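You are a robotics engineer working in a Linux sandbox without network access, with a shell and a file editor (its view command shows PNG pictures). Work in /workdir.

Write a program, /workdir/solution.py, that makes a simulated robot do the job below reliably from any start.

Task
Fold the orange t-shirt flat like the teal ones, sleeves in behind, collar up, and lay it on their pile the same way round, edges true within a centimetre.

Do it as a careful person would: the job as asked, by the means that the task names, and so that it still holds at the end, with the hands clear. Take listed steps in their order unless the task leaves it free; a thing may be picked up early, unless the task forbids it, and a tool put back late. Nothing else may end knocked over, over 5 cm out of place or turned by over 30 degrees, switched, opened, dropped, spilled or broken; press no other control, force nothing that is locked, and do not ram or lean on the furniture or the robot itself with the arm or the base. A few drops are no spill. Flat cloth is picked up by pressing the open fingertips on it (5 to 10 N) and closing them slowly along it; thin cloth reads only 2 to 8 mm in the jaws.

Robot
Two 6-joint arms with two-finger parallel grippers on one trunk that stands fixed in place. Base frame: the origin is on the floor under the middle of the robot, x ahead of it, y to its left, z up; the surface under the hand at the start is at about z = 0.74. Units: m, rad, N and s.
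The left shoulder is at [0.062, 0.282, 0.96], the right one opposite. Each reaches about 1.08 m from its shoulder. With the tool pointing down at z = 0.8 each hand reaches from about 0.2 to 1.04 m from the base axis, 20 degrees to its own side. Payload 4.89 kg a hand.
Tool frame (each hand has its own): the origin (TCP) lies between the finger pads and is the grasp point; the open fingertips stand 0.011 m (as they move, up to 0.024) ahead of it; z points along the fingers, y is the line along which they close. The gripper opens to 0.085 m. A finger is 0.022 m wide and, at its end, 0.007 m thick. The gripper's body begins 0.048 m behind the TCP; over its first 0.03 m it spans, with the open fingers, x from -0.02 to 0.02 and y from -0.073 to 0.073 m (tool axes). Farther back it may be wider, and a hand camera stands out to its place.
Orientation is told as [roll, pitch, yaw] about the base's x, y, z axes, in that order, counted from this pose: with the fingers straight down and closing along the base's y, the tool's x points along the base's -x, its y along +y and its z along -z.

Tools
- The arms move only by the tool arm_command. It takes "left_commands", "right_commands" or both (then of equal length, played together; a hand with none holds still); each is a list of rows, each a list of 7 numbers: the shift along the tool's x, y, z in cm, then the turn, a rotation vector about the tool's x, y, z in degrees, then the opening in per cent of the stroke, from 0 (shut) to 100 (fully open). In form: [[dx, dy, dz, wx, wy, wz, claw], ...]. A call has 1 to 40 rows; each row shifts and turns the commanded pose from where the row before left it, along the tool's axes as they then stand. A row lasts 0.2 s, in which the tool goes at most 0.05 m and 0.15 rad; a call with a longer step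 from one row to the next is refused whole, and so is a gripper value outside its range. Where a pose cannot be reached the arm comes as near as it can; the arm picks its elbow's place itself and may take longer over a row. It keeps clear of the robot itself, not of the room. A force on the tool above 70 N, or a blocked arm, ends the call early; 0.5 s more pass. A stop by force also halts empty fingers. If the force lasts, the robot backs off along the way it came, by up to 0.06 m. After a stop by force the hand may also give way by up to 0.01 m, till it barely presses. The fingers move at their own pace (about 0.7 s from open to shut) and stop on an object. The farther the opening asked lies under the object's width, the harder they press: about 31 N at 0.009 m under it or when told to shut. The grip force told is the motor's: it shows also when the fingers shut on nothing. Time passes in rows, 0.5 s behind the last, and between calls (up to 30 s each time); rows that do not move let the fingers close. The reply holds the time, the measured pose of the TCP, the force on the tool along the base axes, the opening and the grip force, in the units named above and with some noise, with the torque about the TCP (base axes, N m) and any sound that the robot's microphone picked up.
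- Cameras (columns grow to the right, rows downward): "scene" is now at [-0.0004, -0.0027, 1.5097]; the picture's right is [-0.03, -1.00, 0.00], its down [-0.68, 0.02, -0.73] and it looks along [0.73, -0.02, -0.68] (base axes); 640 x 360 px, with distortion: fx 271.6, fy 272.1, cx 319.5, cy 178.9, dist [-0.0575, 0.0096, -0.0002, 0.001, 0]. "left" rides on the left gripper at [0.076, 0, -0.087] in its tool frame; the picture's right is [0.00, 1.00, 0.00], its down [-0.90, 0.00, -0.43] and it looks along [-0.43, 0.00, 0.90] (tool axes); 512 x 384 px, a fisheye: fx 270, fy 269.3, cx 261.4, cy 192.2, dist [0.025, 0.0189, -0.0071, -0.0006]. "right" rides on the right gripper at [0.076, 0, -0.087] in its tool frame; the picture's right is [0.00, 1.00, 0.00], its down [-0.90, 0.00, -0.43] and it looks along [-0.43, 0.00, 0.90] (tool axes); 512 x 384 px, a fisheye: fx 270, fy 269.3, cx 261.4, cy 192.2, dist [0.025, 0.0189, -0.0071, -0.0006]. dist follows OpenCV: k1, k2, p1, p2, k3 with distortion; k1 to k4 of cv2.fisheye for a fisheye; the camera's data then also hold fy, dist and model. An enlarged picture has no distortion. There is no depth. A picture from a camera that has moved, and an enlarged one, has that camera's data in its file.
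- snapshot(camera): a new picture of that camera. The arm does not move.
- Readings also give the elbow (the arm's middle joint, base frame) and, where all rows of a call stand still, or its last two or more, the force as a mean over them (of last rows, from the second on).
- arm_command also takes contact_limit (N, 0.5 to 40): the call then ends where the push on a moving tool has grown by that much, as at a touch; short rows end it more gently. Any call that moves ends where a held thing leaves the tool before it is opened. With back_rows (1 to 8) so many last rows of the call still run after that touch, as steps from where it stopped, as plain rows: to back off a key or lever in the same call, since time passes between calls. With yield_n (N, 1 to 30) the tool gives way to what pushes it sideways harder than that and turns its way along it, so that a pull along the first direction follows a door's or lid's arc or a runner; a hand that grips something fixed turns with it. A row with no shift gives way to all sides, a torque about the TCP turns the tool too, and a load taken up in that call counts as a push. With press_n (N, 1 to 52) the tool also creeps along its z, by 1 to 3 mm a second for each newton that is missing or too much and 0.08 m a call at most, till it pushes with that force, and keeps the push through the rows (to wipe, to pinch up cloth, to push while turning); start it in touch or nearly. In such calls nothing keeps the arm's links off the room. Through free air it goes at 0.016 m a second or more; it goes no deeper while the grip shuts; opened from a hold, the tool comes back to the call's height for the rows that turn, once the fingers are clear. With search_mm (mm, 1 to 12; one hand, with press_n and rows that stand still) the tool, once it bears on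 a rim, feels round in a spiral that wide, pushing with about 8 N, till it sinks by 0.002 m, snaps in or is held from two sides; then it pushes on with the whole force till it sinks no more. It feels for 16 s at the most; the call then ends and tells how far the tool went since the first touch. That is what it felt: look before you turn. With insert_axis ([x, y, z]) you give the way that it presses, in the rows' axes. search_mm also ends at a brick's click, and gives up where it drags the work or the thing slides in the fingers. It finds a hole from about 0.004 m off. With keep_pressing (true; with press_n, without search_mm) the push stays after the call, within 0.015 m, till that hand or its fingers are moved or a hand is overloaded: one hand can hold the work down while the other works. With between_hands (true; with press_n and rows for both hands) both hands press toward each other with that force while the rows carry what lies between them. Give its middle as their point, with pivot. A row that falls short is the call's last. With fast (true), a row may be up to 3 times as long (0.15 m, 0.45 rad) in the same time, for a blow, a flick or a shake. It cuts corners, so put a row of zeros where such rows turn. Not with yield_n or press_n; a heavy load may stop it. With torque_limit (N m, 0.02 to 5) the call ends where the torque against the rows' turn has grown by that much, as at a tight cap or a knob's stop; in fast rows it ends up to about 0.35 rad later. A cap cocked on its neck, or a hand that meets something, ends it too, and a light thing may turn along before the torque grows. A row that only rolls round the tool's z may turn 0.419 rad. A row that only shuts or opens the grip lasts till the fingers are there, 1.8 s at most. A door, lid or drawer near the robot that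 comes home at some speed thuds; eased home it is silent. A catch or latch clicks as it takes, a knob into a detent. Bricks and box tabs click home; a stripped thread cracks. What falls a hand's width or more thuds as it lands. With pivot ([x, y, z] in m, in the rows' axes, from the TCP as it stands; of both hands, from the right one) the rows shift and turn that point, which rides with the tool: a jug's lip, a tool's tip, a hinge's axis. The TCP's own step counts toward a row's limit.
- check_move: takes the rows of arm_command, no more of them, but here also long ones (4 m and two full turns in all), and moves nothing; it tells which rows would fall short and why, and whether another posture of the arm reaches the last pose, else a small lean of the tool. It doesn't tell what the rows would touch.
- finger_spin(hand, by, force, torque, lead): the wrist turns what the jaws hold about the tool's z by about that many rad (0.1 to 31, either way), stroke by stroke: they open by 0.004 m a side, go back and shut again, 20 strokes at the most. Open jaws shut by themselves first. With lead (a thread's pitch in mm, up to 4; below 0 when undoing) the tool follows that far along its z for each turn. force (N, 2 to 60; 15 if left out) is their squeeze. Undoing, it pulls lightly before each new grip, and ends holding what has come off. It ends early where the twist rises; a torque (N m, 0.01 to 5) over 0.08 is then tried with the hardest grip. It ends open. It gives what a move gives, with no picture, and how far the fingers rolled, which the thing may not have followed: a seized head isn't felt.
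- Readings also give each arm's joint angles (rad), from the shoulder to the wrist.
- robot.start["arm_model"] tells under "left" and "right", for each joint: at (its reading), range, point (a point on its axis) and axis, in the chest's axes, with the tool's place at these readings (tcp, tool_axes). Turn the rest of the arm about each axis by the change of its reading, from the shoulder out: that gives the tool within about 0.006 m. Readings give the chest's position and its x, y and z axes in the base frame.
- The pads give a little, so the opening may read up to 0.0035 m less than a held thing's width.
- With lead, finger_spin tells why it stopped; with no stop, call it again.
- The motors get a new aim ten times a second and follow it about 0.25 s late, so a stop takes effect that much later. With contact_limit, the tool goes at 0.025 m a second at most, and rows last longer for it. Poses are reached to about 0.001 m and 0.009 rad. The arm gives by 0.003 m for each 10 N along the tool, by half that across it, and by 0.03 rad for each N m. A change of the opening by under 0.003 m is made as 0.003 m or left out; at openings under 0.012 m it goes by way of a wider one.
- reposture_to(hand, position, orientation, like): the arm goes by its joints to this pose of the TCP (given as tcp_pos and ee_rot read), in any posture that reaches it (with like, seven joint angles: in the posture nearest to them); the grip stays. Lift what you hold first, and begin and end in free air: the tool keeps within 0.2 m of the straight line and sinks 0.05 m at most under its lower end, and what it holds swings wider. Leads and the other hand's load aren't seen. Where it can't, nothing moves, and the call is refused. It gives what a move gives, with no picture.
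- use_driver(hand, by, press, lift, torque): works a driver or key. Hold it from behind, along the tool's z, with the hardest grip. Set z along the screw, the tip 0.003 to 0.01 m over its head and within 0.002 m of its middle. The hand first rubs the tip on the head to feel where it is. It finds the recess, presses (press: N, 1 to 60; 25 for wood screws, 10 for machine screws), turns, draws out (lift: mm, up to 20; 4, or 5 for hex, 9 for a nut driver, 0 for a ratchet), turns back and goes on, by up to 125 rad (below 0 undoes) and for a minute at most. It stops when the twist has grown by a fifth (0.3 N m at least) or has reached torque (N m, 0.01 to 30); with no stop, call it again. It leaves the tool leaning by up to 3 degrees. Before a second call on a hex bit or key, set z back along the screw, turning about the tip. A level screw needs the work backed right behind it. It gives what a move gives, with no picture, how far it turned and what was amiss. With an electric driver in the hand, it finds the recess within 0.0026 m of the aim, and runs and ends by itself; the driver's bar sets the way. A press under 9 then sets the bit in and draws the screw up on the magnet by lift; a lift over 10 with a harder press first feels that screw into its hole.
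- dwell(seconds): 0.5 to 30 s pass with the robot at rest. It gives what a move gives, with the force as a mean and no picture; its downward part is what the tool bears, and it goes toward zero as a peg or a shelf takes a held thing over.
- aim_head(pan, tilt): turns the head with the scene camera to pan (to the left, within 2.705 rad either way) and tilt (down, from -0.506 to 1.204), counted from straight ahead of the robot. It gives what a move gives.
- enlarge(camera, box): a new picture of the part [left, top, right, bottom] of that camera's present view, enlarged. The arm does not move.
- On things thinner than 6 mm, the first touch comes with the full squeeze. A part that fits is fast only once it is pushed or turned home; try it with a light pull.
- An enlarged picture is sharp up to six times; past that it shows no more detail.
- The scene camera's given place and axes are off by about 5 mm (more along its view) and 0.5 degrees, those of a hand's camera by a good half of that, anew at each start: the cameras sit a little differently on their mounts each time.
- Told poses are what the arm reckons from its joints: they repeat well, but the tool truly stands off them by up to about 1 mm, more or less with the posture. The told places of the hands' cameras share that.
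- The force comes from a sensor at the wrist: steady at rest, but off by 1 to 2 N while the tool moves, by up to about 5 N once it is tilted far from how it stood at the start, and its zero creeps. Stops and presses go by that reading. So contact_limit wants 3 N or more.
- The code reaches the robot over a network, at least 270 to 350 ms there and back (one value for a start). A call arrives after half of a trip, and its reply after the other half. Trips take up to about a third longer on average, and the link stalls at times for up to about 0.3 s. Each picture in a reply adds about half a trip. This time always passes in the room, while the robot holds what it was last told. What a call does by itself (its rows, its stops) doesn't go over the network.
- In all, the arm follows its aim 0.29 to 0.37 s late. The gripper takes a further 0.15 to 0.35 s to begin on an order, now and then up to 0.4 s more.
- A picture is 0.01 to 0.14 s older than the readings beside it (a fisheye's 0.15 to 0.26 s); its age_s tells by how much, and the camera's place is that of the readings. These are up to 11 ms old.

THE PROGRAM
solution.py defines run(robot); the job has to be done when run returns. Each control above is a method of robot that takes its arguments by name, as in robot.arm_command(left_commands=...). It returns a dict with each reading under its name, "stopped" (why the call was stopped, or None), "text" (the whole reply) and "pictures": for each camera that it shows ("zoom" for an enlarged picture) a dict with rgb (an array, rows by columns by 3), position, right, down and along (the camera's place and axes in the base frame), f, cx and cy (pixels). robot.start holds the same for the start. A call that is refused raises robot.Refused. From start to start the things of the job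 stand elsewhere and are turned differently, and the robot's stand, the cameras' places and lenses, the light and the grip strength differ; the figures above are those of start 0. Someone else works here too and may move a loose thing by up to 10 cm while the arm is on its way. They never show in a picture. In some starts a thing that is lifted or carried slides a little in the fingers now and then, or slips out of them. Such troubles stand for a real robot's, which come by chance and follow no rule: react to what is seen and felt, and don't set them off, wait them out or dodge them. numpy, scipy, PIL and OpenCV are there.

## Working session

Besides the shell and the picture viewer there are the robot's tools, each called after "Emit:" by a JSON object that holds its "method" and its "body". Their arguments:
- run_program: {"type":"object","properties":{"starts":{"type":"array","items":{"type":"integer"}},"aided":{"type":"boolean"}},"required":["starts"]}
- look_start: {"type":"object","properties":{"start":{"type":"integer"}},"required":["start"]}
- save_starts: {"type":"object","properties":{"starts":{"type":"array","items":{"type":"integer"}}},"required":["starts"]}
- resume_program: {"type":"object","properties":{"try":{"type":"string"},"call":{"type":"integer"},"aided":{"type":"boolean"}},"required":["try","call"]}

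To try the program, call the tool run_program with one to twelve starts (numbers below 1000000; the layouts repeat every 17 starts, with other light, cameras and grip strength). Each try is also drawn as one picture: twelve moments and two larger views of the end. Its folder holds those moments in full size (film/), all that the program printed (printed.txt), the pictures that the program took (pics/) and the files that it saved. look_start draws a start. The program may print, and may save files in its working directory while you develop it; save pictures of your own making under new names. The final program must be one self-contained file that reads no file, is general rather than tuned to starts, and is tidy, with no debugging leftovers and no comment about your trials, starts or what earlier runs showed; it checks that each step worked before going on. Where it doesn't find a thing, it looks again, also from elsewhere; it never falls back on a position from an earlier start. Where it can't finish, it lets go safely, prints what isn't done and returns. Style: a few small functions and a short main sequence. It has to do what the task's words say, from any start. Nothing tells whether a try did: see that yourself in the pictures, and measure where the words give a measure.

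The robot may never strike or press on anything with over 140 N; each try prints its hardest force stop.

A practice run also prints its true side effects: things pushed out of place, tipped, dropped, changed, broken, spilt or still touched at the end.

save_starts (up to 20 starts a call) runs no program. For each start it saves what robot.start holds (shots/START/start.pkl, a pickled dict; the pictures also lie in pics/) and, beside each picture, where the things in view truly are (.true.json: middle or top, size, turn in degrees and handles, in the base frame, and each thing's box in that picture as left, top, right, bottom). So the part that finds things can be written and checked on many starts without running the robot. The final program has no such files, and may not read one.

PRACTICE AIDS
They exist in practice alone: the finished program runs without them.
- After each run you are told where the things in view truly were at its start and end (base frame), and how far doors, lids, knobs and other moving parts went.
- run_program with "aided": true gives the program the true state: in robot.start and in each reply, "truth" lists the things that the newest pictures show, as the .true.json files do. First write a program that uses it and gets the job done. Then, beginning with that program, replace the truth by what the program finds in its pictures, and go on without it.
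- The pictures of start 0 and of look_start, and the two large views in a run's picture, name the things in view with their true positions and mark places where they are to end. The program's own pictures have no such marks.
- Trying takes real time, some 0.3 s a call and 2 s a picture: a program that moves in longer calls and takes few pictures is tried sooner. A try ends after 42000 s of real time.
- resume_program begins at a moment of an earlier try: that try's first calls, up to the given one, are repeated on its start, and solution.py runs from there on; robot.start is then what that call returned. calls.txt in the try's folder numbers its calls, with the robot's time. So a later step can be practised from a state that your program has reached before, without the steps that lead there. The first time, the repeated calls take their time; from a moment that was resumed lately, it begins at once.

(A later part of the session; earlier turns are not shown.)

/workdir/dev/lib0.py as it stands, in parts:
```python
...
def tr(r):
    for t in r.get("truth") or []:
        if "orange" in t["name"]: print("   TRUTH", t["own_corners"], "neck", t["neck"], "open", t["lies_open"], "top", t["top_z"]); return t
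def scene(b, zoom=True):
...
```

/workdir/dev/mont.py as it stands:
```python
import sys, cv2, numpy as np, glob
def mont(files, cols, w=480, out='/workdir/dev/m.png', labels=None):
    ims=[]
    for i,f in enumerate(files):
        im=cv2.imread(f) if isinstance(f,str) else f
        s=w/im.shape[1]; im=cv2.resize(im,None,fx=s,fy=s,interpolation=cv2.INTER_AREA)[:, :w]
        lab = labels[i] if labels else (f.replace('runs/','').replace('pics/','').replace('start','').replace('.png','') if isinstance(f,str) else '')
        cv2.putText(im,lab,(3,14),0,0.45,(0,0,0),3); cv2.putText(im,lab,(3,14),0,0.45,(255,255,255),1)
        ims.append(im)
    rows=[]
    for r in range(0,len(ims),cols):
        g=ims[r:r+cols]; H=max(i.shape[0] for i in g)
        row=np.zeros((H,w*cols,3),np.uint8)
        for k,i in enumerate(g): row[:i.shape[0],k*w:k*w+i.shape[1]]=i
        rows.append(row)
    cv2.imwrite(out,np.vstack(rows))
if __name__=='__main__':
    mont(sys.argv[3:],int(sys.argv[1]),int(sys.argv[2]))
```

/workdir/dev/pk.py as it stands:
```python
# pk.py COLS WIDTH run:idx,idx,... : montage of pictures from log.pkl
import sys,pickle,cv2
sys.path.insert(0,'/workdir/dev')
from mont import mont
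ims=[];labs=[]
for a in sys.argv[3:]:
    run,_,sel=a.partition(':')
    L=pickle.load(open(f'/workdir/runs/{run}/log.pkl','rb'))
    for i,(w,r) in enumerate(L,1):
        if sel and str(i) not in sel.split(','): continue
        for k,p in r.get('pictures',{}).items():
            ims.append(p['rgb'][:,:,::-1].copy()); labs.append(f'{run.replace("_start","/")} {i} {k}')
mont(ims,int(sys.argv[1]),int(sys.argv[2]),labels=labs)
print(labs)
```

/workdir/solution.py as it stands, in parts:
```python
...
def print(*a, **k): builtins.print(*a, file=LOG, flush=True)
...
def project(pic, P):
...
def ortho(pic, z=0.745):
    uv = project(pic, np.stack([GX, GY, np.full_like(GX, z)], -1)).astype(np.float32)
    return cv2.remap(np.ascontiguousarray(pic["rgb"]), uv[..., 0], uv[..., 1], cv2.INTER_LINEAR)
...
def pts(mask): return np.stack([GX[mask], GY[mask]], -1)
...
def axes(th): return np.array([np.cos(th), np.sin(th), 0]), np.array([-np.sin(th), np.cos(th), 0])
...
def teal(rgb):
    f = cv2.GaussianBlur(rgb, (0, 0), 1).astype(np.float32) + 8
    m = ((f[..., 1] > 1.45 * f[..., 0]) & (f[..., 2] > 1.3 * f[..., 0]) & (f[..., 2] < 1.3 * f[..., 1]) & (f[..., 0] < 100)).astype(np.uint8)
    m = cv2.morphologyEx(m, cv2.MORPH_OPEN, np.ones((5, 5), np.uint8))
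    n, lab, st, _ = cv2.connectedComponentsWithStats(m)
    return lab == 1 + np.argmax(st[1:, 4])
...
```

```bash
cd /workdir; for s in 0 12 1; do echo == $s; sed -E 's/l:\[.*r:/r:/' runs/019_start$s/log.txt | cut -c1-150 | tail -24; done; python3 dev/pk.py 4 400 019_start12 019_start0:4,17
```

```text
== 0
[2] head wall 16.7 t=4.0 stop=None  r:[0.4503, -0.5499, 1.0] [0.0, 0.0, -0.002] F[0.0, 0.1, -0.6] w0.0851
[3] snap scene wall 20.3 t=None stop=None 
   TEAL []
[4] go9 wall 33.6 t=7.3 stop=None  r:[0.8298, -0.3965, 0.995] [-0.002, 0.121, 0.005] F[0.0, 0.7, 0.2] w0.0851
[5] snap right wall 37.0 t=None stop=None 
   TEAL [([0.834, -0.398, 0.771], -72.0, 0), ([0.832, -0.391, 0.75], -75.0, 0)]
rect [ 0.82619306 -0.39869457] 4.5 0.21736936227940395 0.1920030332278726
rect [ 0.82622006 -0.40037641] 18.0 0.20529323594401705 0.16862169713201558
[6] go6 wall 46.5 t=10.0 stop=None  r:[0.8265, -0.4006, 0.8126] [0.0, -0.002, 0.311] F[-0.2, 0.2, 0.2] w0.0851
[7] go7 wall 54.2 t=12.1 stop=stopped in row 5 (right hand): the force on the to  r:[0.8268, -0.4006, 0.7922] [0.0, 0.0, 0.309] F[-0.1, 0.1, -0.4] w0.
[8] go3 wall 65.3 t=13.6 stop=None  r:[0.8267, -0.4006, 0.7879] [0.0, 0.0, 0.309] F[-1.3, 0.1, 4.6] w0.0851
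[9] go4 wall 81.4 t=15.3 stop=None  r:[0.7912, -0.4127, 0.7867] [0.0, -0.005, 0.309] F[3.6, 1.3, 7.8] w0.0857
[10] snap scene wall 86.6 t=None stop=None 
   TEAL [([0.8, -0.41, 0.768], -72.0, 0), ([0.798, -0.403, 0.75], -75.0, 0)]
[11] go4 wall 102.8 t=17.6 stop=None  r:[0.753, -0.4259, 0.7866] [0.0, -0.005, 0.309] F[4.4, 2.4, 10.3] w0.0857
[12] snap scene wall 106.7 t=None stop=None 
   TEAL [([0.762, -0.423, 0.768], -72.0, 0), ([0.76, -0.416, 0.75], -75.0, 0)]
[13] go4 wall 120.8 t=19.8 stop=None  r:[0.7152, -0.4382, 0.7862] [0.0, -0.005, 0.309] F[4.6, 2.0, 10.0] w0.0857
[14] snap scene wall 125.5 t=None stop=None 
   TEAL [([0.724, -0.435, 0.768], -72.0, 0), ([0.723, -0.429, 0.75], -75.0, 0)]
[15] go3 wall 140.0 t=21.9 stop=None  r:[0.7132, -0.4387, 0.8812] [0.0, -0.002, 0.309] F[-0.1, 0.0, -0.7] w0.0851
[16] go3 wall 147.3 t=23.4 stop=None  r:[0.764, -0.4368, 0.9946] [0.003, 0.122, 0.003] F[0.0, -0.1, -0.6] w0.0851
[17] snap right wall 151.0 t=None stop=None 
   TEAL [([0.724, -0.435, 0.771], -72.0, 0), ([0.722, -0.429, 0.75], -75.0, 0)]
== 12
[2] head wall 15.1 t=4.0 stop=None  r:[0.4494, -0.5495, 0.9997] [0.0, 0.0, 0.0] F[0.3, 0.9, 0.1] w0.0853
[3] snap scene wall 17.8 t=None stop=None 
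   TEAL []
[4] go10 wall 30.5 t=7.5 stop=None  r:[0.8956, -0.404, 0.9978] [-0.003, 0.037, 0.0] F[0.2, 1.0, 0.3] w0.0853
[5] snap right wall 34.3 t=None stop=None 
   TEAL [([0.969, -0.428, 0.771], -103.0, 0), ([0.968, -0.427, 0.75], -106.0, 0)]
rect [ 0.9601223  -0.42242098] -12.0 0.20834051371730522 0.1659080897360294
rect [ 0.95964106 -0.42318621] -10.000000000000002 0.20980812653931158 0.16673961919808722
[6] go6 wall 45.6 t=10.2 stop=None  r:[0.9597, -0.4227, 0.8135] [0.005, 0.007, -0.208] F[-0.3, 0.7, 0.7] w0.0853
[7] go7 wall 56.7 t=12.3 stop=stopped in row 6 (right hand): the force on the to  r:[0.9594, -0.4222, 0.7919] [-0.002, -0.003, -0.206] F[-0.3, 0.3, -0
[8] go3 wall 68.4 t=13.8 stop=None  r:[0.9596, -0.4221, 0.7861] [0.0, -0.003, -0.206] F[-2.8, 1.2, 13.2] w0.0855
[9] go4 wall 85.2 t=15.6 stop=None  r:[0.925, -0.4151, 0.7855] [0.0, -0.014, -0.207] F[8.5, -1.2, 19.8] w0.0855
[10] snap scene wall 89.6 t=None stop=None 
   TEAL [([0.935, -0.421, 0.768], -103.0, 0), ([0.933, -0.42, 0.75], -106.0, 0)]
[11] go4 wall 109.6 t=17.7 stop=None  r:[0.886, -0.4067, 0.7853] [0.0, -0.014, -0.209] F[9.9, -0.9, 20.0] w0.0855
[12] snap scene wall 112.7 t=None stop=None 
   TEAL [([0.896, -0.413, 0.768], -103.0, 0), ([0.894, -0.412, 0.75], -106.0, 0)]
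[13] go4 wall 130.2 t=19.9 stop=None  r:[0.8467, -0.3987, 0.7853] [0.0, -0.012, -0.209] F[8.8, -0.4, 19.3] w0.0855
[14] snap scene wall 134.2 t=None stop=None 
   TEAL [([0.857, -0.405, 0.768], -103.0, 0), ([0.855, -0.404, 0.75], -106.0, 0)]
[15] go3 wall 148.5 t=21.9 stop=None  r:[0.8432, -0.3978, 0.8737] [-0.004, -0.005, -0.209] F[0.1, 0.8, -0.6] w0.0853
[16] go3 wall 155.4 t=23.5 stop=None  r:[0.8852, -0.3981, 0.996] [0.003, 0.084, 0.0] F[-0.4, 0.7, -0.4] w0.0853
[17] snap right wall 158.5 t=None stop=None 
   TEAL [([0.856, -0.405, 0.771], -103.0, 0), ([0.854, -0.404, 0.75], -106.0, 0)]
== 1
[2] head wall 15.5 t=3.9 stop=None  r:[0.4495, -0.5493, 1.0003] [0.0, 0.0, 0.0] F[0.4, 0.4, -0.1] w0.0851
[3] snap scene wall 18.6 t=None stop=None 
   TEAL []
[4] go11 wall 37.3 t=8.5 stop=None  r:[0.923, -0.343, 1.0005] [0.0, -0.12, -0.002] F[0.7, 0.2, 0.0] w0.0851
[5] snap right wall 41.1 t=None stop=None 
   TEAL [([0.966, -0.341, 0.771], -117.0, 0), ([0.964, -0.333, 0.75], -120.0, 0)]
rect [ 0.95695121 -0.33902957] -26.5 0.21015995206797866 0.1690339161585328
rect [ 0.95589044 -0.3414517 ] -10.000000000000002 0.22761519572652056 0.19628799607249353
[6] go6 wall 52.0 t=12.3 stop=None  r:[0.9582, -0.3376, 0.8135] [0.002, -0.002, -0.462] F[0.0, 0.3, 0.1] w0.0851
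[7] go7 wall 62.1 t=14.4 stop=stopped in row 6 (right hand): the force on the to  r:[0.9574, -0.3387, 0.792] [0.002, -0.002, -0.462] F[-0.2, 0.5, 0.1]
[8] go3 wall 75.2 t=16.0 stop=None  r:[0.9575, -0.3386, 0.7859] [0.0, -0.003, -0.464] F[-3.8, 1.5, 18.8] w0.0857
[9] go4 wall 91.6 t=17.8 stop=None  r:[0.9265, -0.324, 0.785] [0.005, -0.014, -0.464] F[11.1, -4.3, 28.8] w0.086
[10] snap scene wall 96.5 t=None stop=None 
   TEAL [([0.936, -0.326, 0.768], -117.0, 0), ([0.934, -0.318, 0.75], -120.0, 0)]
[11] go4 wall 110.5 t=20.1 stop=None  r:[0.8911, -0.3054, 0.7849] [0.005, -0.016, -0.464] F[10.0, -5.5, 30.1] w0.086
[12] snap scene wall 114.1 t=None stop=None 
   TEAL [([0.9, -0.308, 0.768], -117.0, 0), ([0.899, -0.299, 0.75], -120.0, 0)]
[13] go4 wall 132.7 t=22.6 stop=None  r:[0.8563, -0.2886, 0.7849] [0.005, -0.016, -0.462] F[12.1, -6.6, 30.3] w0.086
[14] snap scene wall 138.1 t=None stop=None 
   TEAL [([0.865, -0.291, 0.768], -117.0, 0), ([0.864, -0.282, 0.75], -120.0, 0)]
[15] go3 wall 151.9 t=24.8 stop=None  r:[0.8509, -0.2854, 0.8671] [-0.003, -0.002, -0.463] F[0.3, 0.6, -0.4] w0.0851
[16] go4 wall 161.6 t=26.5 stop=None  r:[0.8826, -0.2853, 0.9979] [0.001, 0.04, 0.004] F[0.2, 0.8, -0.2] w0.0851
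[17] snap right wall 164.8 t=None stop=None 
   TEAL [([0.864, -0.29, 0.771], -117.0, 0), ([0.863, -0.282, 0.75], -120.0, 0)]
['019/12 3 scene', '019/12 5 right', '019/12 10 scene', '019/12 12 scene', '019/12 14 scene', '019/12 17 right', '019/0 17 right']
```

```bash
cd /workdir; cat > /tmp/t.py <<'E'
import os,sys,pickle,cv2,numpy as np
os.chdir('/tmp'); sys.path.insert(0,'/workdir'); sys.path.insert(0,'/workdir/dev')
import solution as S
from mont import mont
ims=[]
for k in (0,1,12,7,10,16):
    L=pickle.load(open(f'/workdir/runs/019_start{k}/log.pkl','rb'))
    r=L[4][1]; pic=r['pictures']['right']
    T=[t for t in r['truth'] if 'teal' in t['name']]
    t=max(T,key=lambda t:t['centre'][2]); c=np.array(t['centre']); f,l=S.axes(np.radians(t['yaw']+90))
    u,v=np.meshgrid(np.arange(.15,-.15,-.0005),np.arange(.15,-.15,-.0005),indexing='ij')
    uv=S.project(pic,c+u[...,None]*f+v[...,None]*l+[0,0,0.003]).astype(np.float32)
    im=cv2.remap(pic['rgb'][:,:,::-1].copy(),uv[...,0],uv[...,1],cv2.INTER_CUBIC)
    cv2.rectangle(im,(300-189,300-229),(300+189,300+229),(0,0,255),1)
    ims.append(im); print(k,pic['position'],pic['f'],pic['fy'],pic['dist'])
mont(ims,3,600)
E
python3 /tmp/t.py
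```

```text
0 [ 0.7649 -0.3967  1.09  ] 270.0 269.3 [ 0.025   0.0189 -0.0071 -0.0006]
1 [ 0.8366 -0.3424  1.0778] 270.0 269.3 [ 0.025   0.0189 -0.0071 -0.0006]
12 [ 0.8223 -0.4043  1.0871] 270.0 269.3 [ 0.025   0.0189 -0.0071 -0.0006]
7 [ 0.7702 -0.5703  1.0895] 270.0 269.3 [ 0.025   0.0189 -0.0071 -0.0006]
10 [ 0.6499 -0.4759  1.0898] 270.0 269.3 [ 0.025   0.0189 -0.0071 -0.0006]
16 [ 0.7328 -0.4045  1.09  ] 270.0 269.3 [ 0.025   0.0189 -0.0071 -0.0006]
```

View /workdir/dev/m.png

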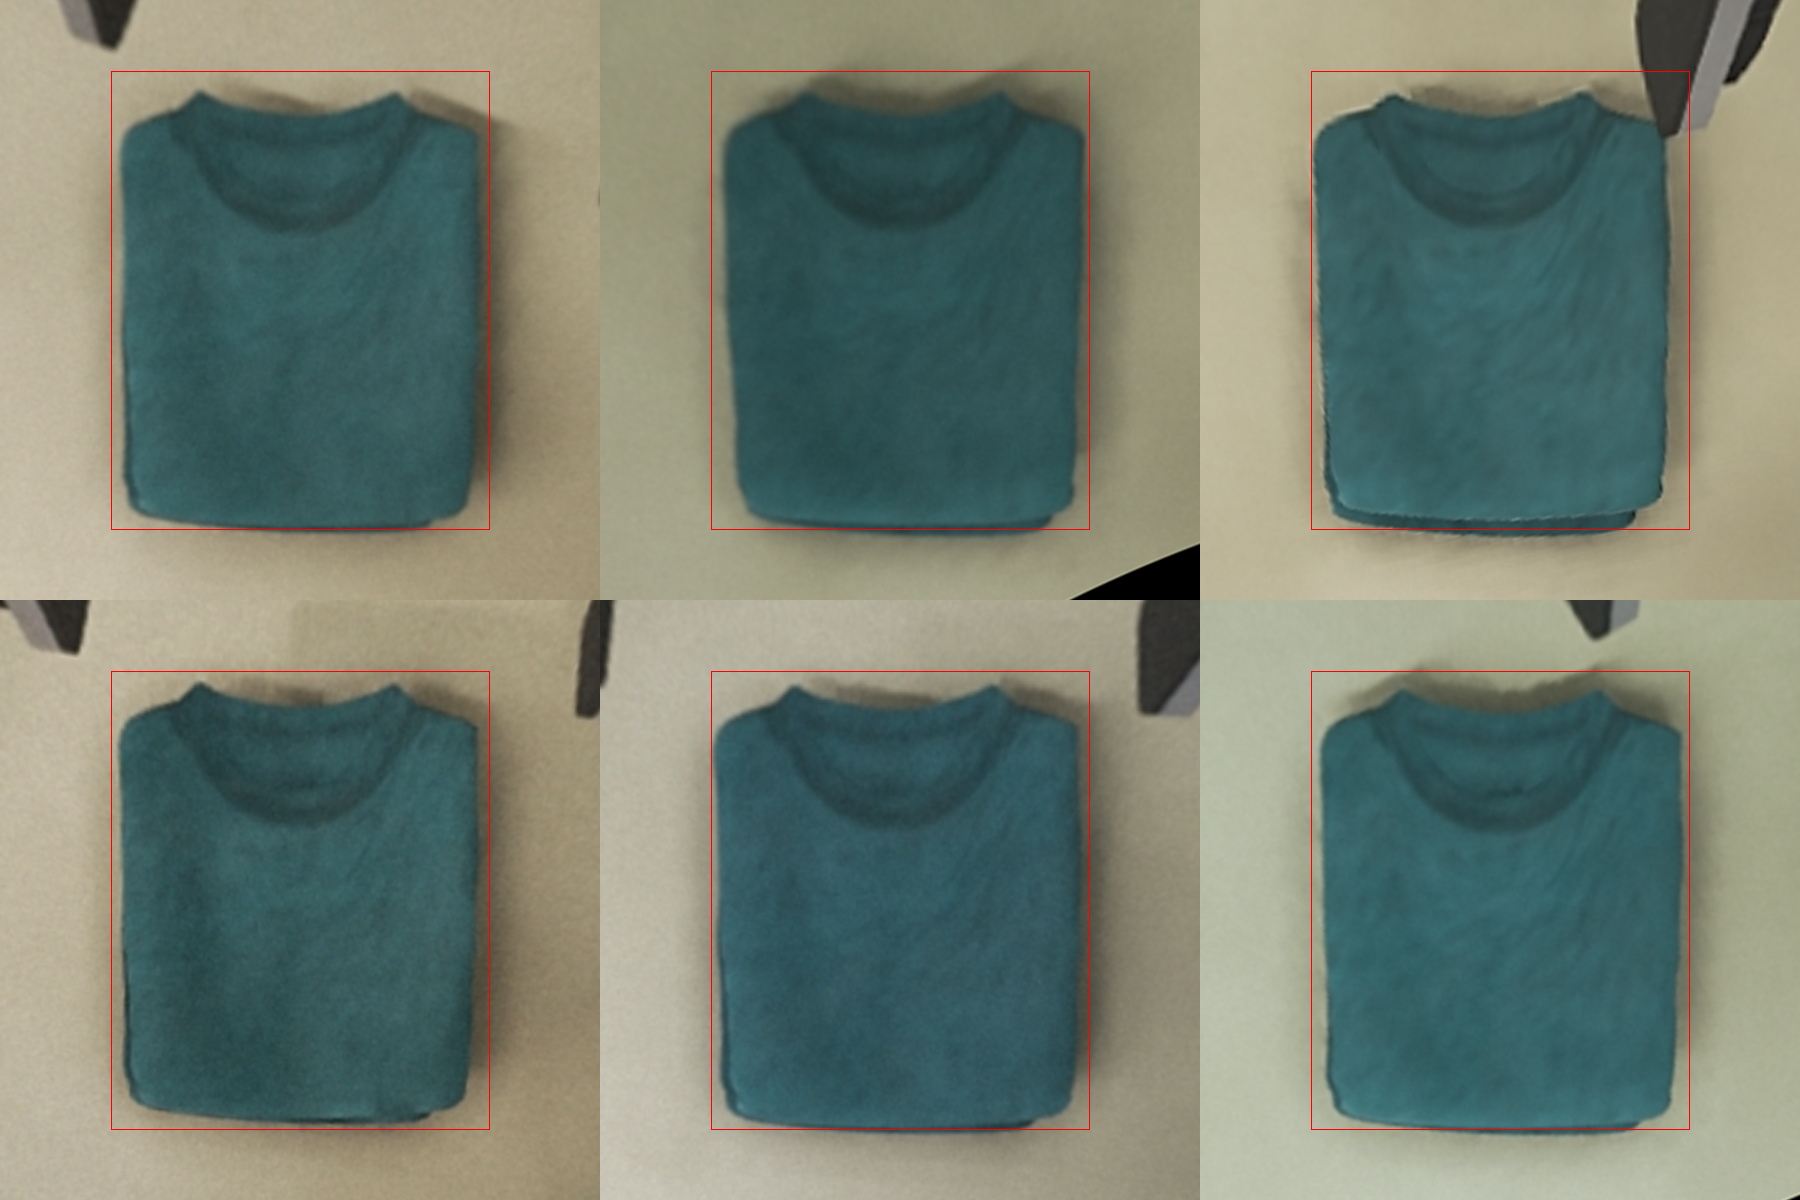

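```bash
cd /workdir; cat > /tmp/t.py <<'E'
import os,sys,pickle,cv2,numpy as np,glob
os.chdir('/tmp'); sys.path.insert(0,'/workdir'); sys.path.insert(0,'/workdir/dev')
import solution as S
for run in ['013_start12']+sorted(os.path.basename(p) for p in glob.glob('/workdir/runs/004_*'))+['005_start12','006_start12','011_start12']:
    L=pickle.load(open(f'/workdir/runs/{run}/log.pkl','rb')); out=[]
    for i,(w,r) in enumerate(L,1):
        for k,p in r.get('pictures',{}).items():
            try:
                P=S.pts(S.teal(S.ortho(p,0.775)))
                if len(P)>6000: out.append(f'{i}{k[0]}:{len(P)}:{P.mean(0).round(3)}')
            except Exception as e: pass
        T=[t for t in r.get('truth') or [] if 'teal' in t['name']]
        if T: out.append(f"T{i}{max(T,key=lambda t:t['centre'][2])['centre'][:2]}")
    print(run,*out[:9])
E
python3 /tmp/t.py | cut -c1-330; cat runs/004_start12/printed.txt | head; grep -h "zoom\|TRUTH" runs/004_start12/log.txt | head -4
```

```text
013_start12 T2[0.969, -0.428] 3r:8304:[ 0.963 -0.424] T3[0.969, -0.428] T11[0.969, -0.428] T12[0.969, -0.428] T13[0.969, -0.428] T14[0.969, -0.428] T15[0.969, -0.428] T16[0.969, -0.428]
004_start0
004_start1 3z:7868:[ 0.929 -0.343] 9z:26605:[0.737 0.596] 11z:7673:[ 0.926 -0.343] 19z:22770:[0.655 0.659] 21z:7813:[ 0.928 -0.343] 28z:7492:[ 0.927 -0.341] 30z:7403:[ 0.93  -0.346] 34z:7847:[ 0.928 -0.343]
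004_start10 T1[0.72, -0.494] T2[0.72, -0.494] T3[0.72, -0.494] T4[0.72, -0.494] T5[0.72, -0.494] T6[0.72, -0.494] T7[0.72, -0.494] T8[0.72, -0.494] T9[0.72, -0.494]
004_start11 T1[0.83, -0.51] T2[0.83, -0.51] 3z:8014:[ 0.8   -0.504] T3[0.83, -0.51] T4[0.83, -0.51] T5[0.83, -0.51] T6[0.83, -0.51] T7[0.83, -0.51] T8[0.83, -0.51]
004_start12
004_start15 3z:6925:[ 0.79  -0.271] 11z:6990:[ 0.79  -0.272] T14[0.831, -0.273] T15[0.831, -0.273] T16[0.831, -0.273] 19z:6142:[ 0.788 -0.274] 21z:7061:[ 0.79  -0.271] 28z:6242:[ 0.787 -0.273] T29[0.831, -0.273]
004_start2 3z:6729:[ 0.753 -0.331] T4[0.794, -0.349] T5[0.794, -0.349] T6[0.794, -0.349] 8z:6163:[ 0.752 -0.33 ] 10z:6746:[ 0.755 -0.331] T13[0.794, -0.349] T14[0.794, -0.349] T15[0.794, -0.349]
004_start3 3z:6451:[ 0.742 -0.317] 11z:6553:[ 0.742 -0.316] T14[0.778, -0.332] T15[0.778, -0.332] T16[0.778, -0.332] 21z:6556:[ 0.741 -0.317] 28z:6297:[ 0.74  -0.317] T29[0.778, -0.332] T30[0.778, -0.332]
004_start5 3z:7753:[ 0.888 -0.403] T4[0.939, -0.416] T5[0.939, -0.416] T6[0.939, -0.416] 9z:10853:[0.648 0.529] 11z:7777:[ 0.889 -0.402] 19z:7079:[ 0.884 -0.402] 21z:7479:[ 0.884 -0.403] 28z:6656:[ 0.879 -0.397]
004_start6
004_start7 T1[0.831, -0.569] T2[0.831, -0.569] T3[0.831, -0.569] T4[0.831, -0.569] T5[0.831, -0.569] T6[0.831, -0.569] T7[0.831, -0.569] T8[0.831, -0.569] 9z:6060:[ 0.784 -0.571]
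004_start8 3z:8203:[ 0.769 -0.384] T4[0.809, -0.388] T5[0.809, -0.388] T6[0.809, -0.388] 8z:7715:[ 0.765 -0.386] 10z:8272:[ 0.77  -0.383] 17z:7952:[ 0.768 -0.384] 19z:8198:[ 0.769 -0.384] 25z:7748:[ 0.765 -0.385]
005_start12
006_start12
011_start12 T12[0.969, -0.428] T13[0.969, -0.428] T14[0.969, -0.428] T15[0.969, -0.428]
/workdir/runs/004_start12
[3] zoom scene wall 8.4 t=None stop=None 
   TRUTH [[0.865, -0.09, 0.741], [0.849, -0.025, 0.741], [0.839, 0.016, 0.745], [0.892, -0.168, 0.741]] neck [0.883, 0.032, 0.741] open 0.24 top 0.813
[8] zoom scene wall 307.3 t=None stop=None 
   TRUTH [[0.618, -0.093, 0.881], [0.642, -0.049, 0.902], [0.601, 0.021, 1.102], [0.664, 0.016, 1.011]] neck [0.589, 0.005, 1.22] open 0.11 top 1.266
```

```bash
cd /workdir; cat > dev/top.py <<'E'
import os,sys,pickle,cv2,numpy as np
sys.path.insert(0,'/workdir/dev')
from mont import mont
def project(pic, P):
    d = np.asarray(P, float) - np.asarray(pic["position"])
    z = np.maximum(d @ np.asarray(pic["along"]), 1e-3)
    x, y = d @ np.asarray(pic["right"]) / z, d @ np.asarray(pic["down"]) / z
    k = pic.get("dist"); r2 = x * x + y * y
    if k is not None and pic["model"] == "fisheye":
        r = np.sqrt(r2) + 1e-9; t = np.arctan(r)
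        s = t * (1 + k[0] * t**2 + k[1] * t**4 + k[2] * t**6 + k[3] * t**8) / r
        x, y = x * s, y * s
    elif k is not None:
        s = 1 + k[0] * r2 + k[1] * r2**2 + k[4] * r2**3
        x, y = x * s + 2 * k[2] * x * y + k[3] * (r2 + 2 * x * x), y * s + k[2] * (r2 + 2 * y * y) + 2 * k[3] * x * y
    return np.stack([pic["f"] * x + pic["cx"], pic.get("fy", pic["f"]) * y + pic["cy"]], -1)
def top(pic,c,th,z,hl=.16,hw=.16,res=.0007,box=None,grid=0.05):
    f=np.array([np.cos(th),np.sin(th),0]); l=np.array([-f[1],f[0],0])
    u,v=np.meshgrid(np.arange(hl,-hl,-res),np.arange(hw,-hw,-res),indexing='ij')
    uv=project(pic,np.array([c[0],c[1],z])+u[...,None]*f+v[...,None]*l).astype(np.float32)
    im=cv2.remap(pic['rgb'][:,:,::-1].copy(),uv[...,0],uv[...,1],cv2.INTER_CUBIC)
    px=lambda a,b:(int((hw-b)/res),int((hl-a)/res))
    if grid:
        for a in np.arange(-.5,.5,grid):
            for b in np.arange(-.5,.5,grid): cv2.circle(im,px(a,b),2 if abs(a)+abs(b)>1e-6 else 4,(255,0,0),-1)
    if box: cv2.rectangle(im,px(box[0]/2,box[1]/2),px(-box[0]/2,-box[1]/2),(0,0,255),1)
    return im
def load(run): return pickle.load(open(f'/workdir/runs/{run}/log.pkl','rb'))
def pic(run,i): return list(load(run)[i-1][1]['pictures'].values())[0]
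E
grep rect runs/015_start12/log.txt; python3 - <<'E'
import sys; sys.path.insert(0,'/workdir/dev')
from top import *
mont([top(pic('015_start12',13),(0.77,0.07),np.radians(55),0.757,hl=.28,hw=.2,box=(.22,.18)),top(pic('013_start12',5),(0.69,0.19),np.radians(-45),0.75,hl=.28,hw=.2,box=(.44,.18)),top(pic('011_start12',len(load('011_start12'))),(0.76,0.15),np.radians(-90),0.745,hl=.28,hw=.28)],3,570)
E
python3 dev/pk.py 1 1000 015_start12:5 >/dev/null; cp dev/m.png /tmp/a.png;  python3 - <<'E'
import sys; sys.path.insert(0,'/workdir/dev')
from top import *
mont([top(pic('015_start12',13),(0.77,0.07),np.radians(55),0.757,hl=.28,hw=.2,box=(.22,.18)),top(pic('013_start12',5),(0.69,0.19),np.radians(-45),0.75,hl=.28,hw=.2,box=(.44,.18)),top(pic('011_start12',len(load('011_start12'))),(0.76,0.15),np.radians(-90),0.745,hl=.28,hw=.28),pic('015_start12',5)['rgb'][:,:,::-1][20:320,200:480].copy(),pic('015_start12',7)['rgb'][:,:,::-1][20:300,160:440].copy(),pic('012_start12',6)['rgb'][:,:,::-1][20:260,180:520].copy()],3,570)
E
```

```text
rect [0.76720652 0.06598676] 53.5 0.20604333642561923 0.20693018242437278
```

View /workdir/dev/m.png

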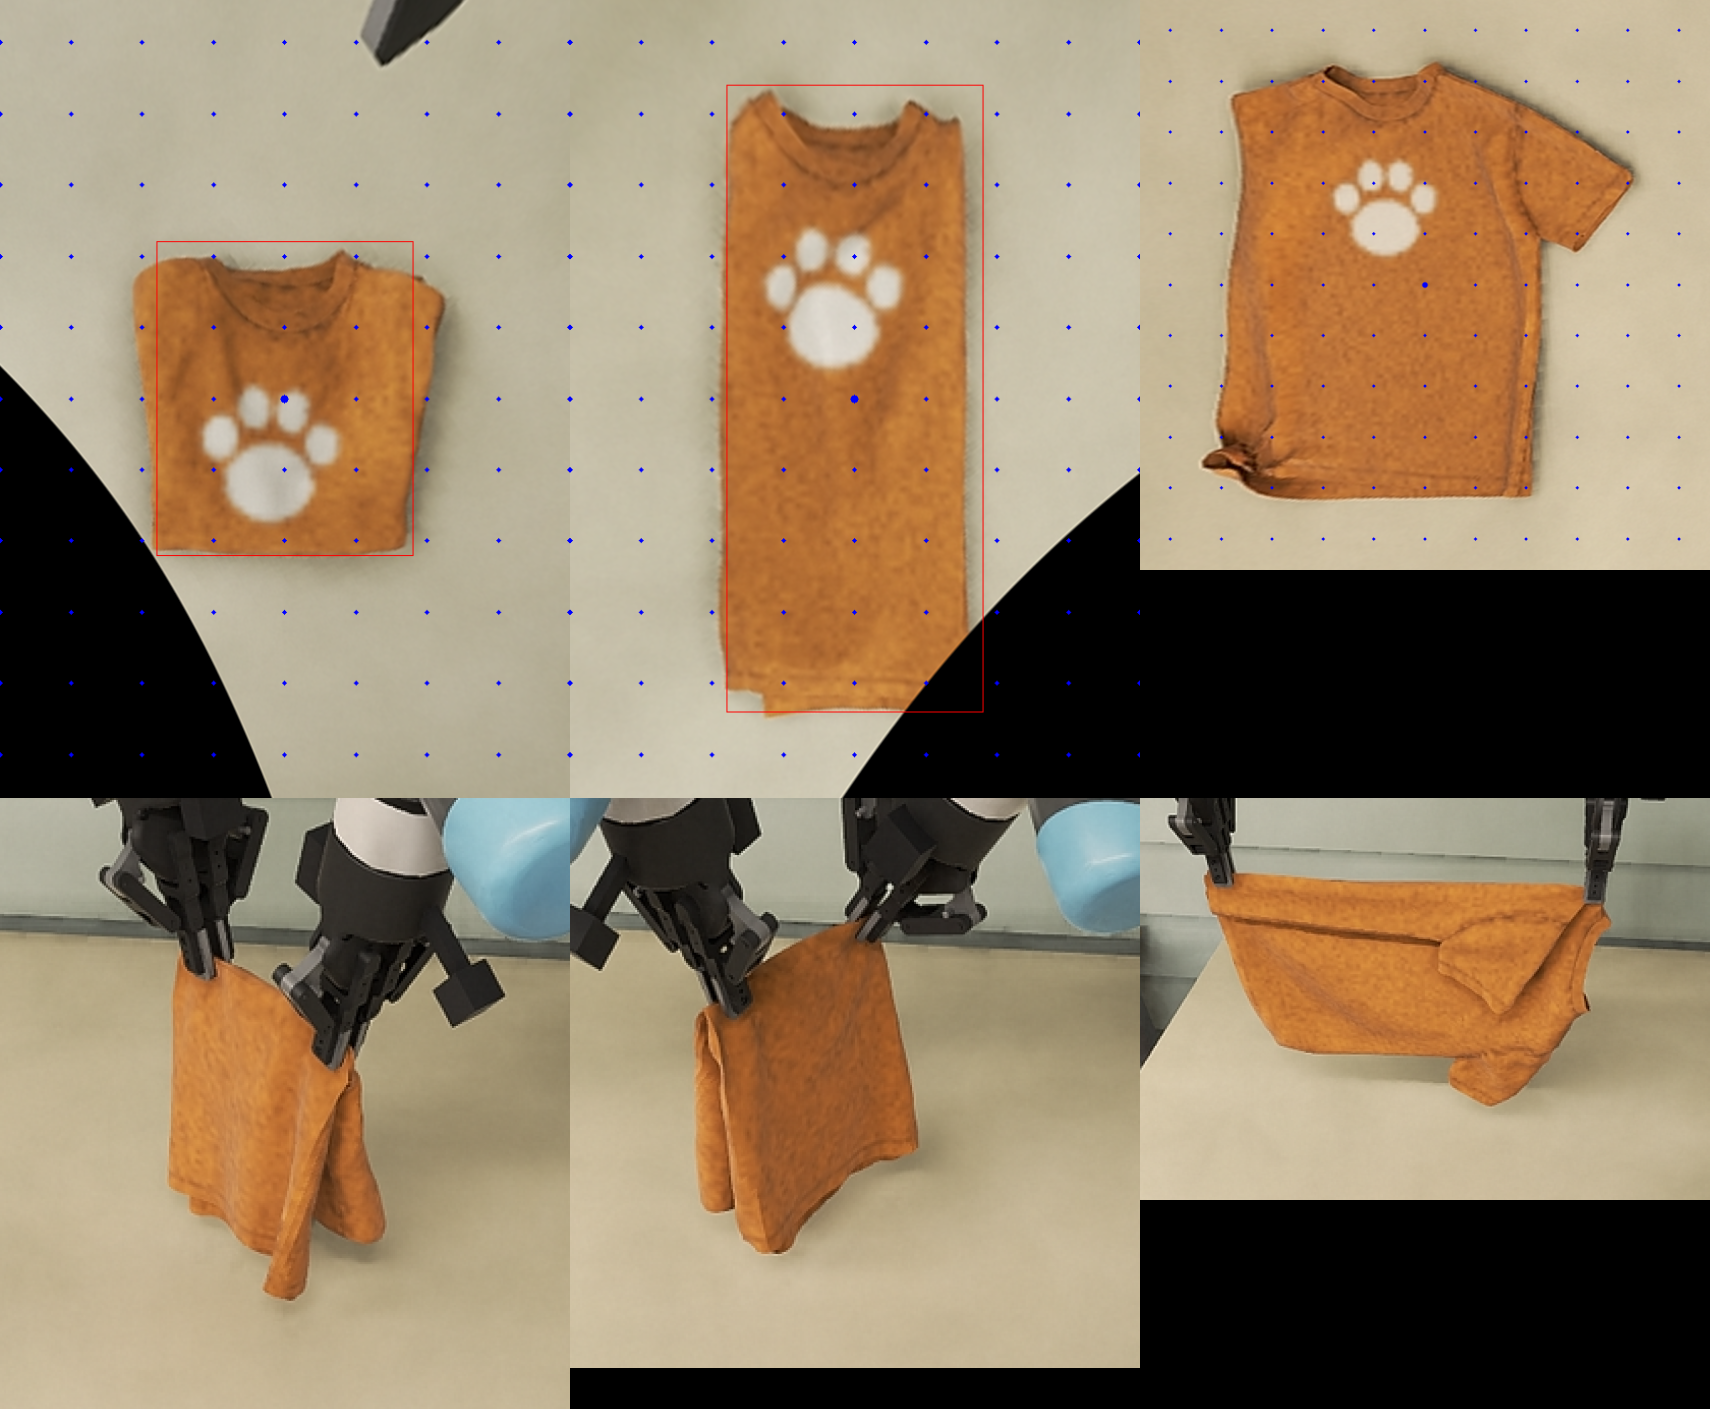

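```bash
cd /workdir; grep -h TRUTH runs/015_start12/log.txt | cut -c1-200 | head -3; python3 - <<'E'
import sys,glob,os; sys.path.insert(0,'/workdir/dev')
from top import *
L=load('015_start12'); print([ (t['top_z'],t['lies_open'],t['corners']) for t in L[12][1]['truth'] if 'orange' in t['name']])
ims=[];lab=[]
for p in sorted(glob.glob('/workdir/runs/004_*')):
    run=os.path.basename(p); L=load(run)
    z=[i for i,(w,r) in enumerate(L,1) if 'zoom' in w]
    r=L[z[-2]-1][1]; im=top(r['pictures']['zoom'],(0.7,0.15),0,0.745,hl=.32,hw=.42,res=.0016,grid=0.1)
    t=[t for t in r['truth'] if 'orange' in t['name']]
    if t:
        for n,q in zip(['H0','H1','S0','S1','N'],t[0]['own_corners']+[t[0]['neck']]):
            cv2.putText(im,n,(int((.57-q[1])/.0016),int((1.02-q[0])/.0016)),0,.6,(0,255,0),2)
    ims.append(im); lab.append(run+f' {L[-1][1].get("t") or L[-2][1]["t"]}')
mont(ims,4,480,labels=lab)
E
```

```text
   TRUTH [[0.826, 0.1, 0.784], [0.744, 0.046, 0.779], [0.842, 0.09, 0.849], [0.778, 0.066, 0.84]] neck [0.826, 0.061, 0.793] open 0.1 top 0.998
   TRUTH [[0.81, 0.195, 0.788], [0.916, 0.113, 0.783], [0.842, 0.186, 0.837], [0.855, 0.153, 0.842]] neck [0.856, 0.195, 0.799] open 0.11 top 1.001
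   TRUTH [[0.902, -0.222, 0.746], [1.037, -0.217, 0.755], [0.939, -0.259, 0.755], [0.962, -0.266, 0.745]] neck [0.937, -0.221, 0.745] open 0.24 top 0.852
[(0.781, 0.28, [[0.775, -0.065, 0.761], [0.895, 0.081, 0.761], [0.729, 0.197, 0.764], [0.628, 0.036, 0.76]])]
```

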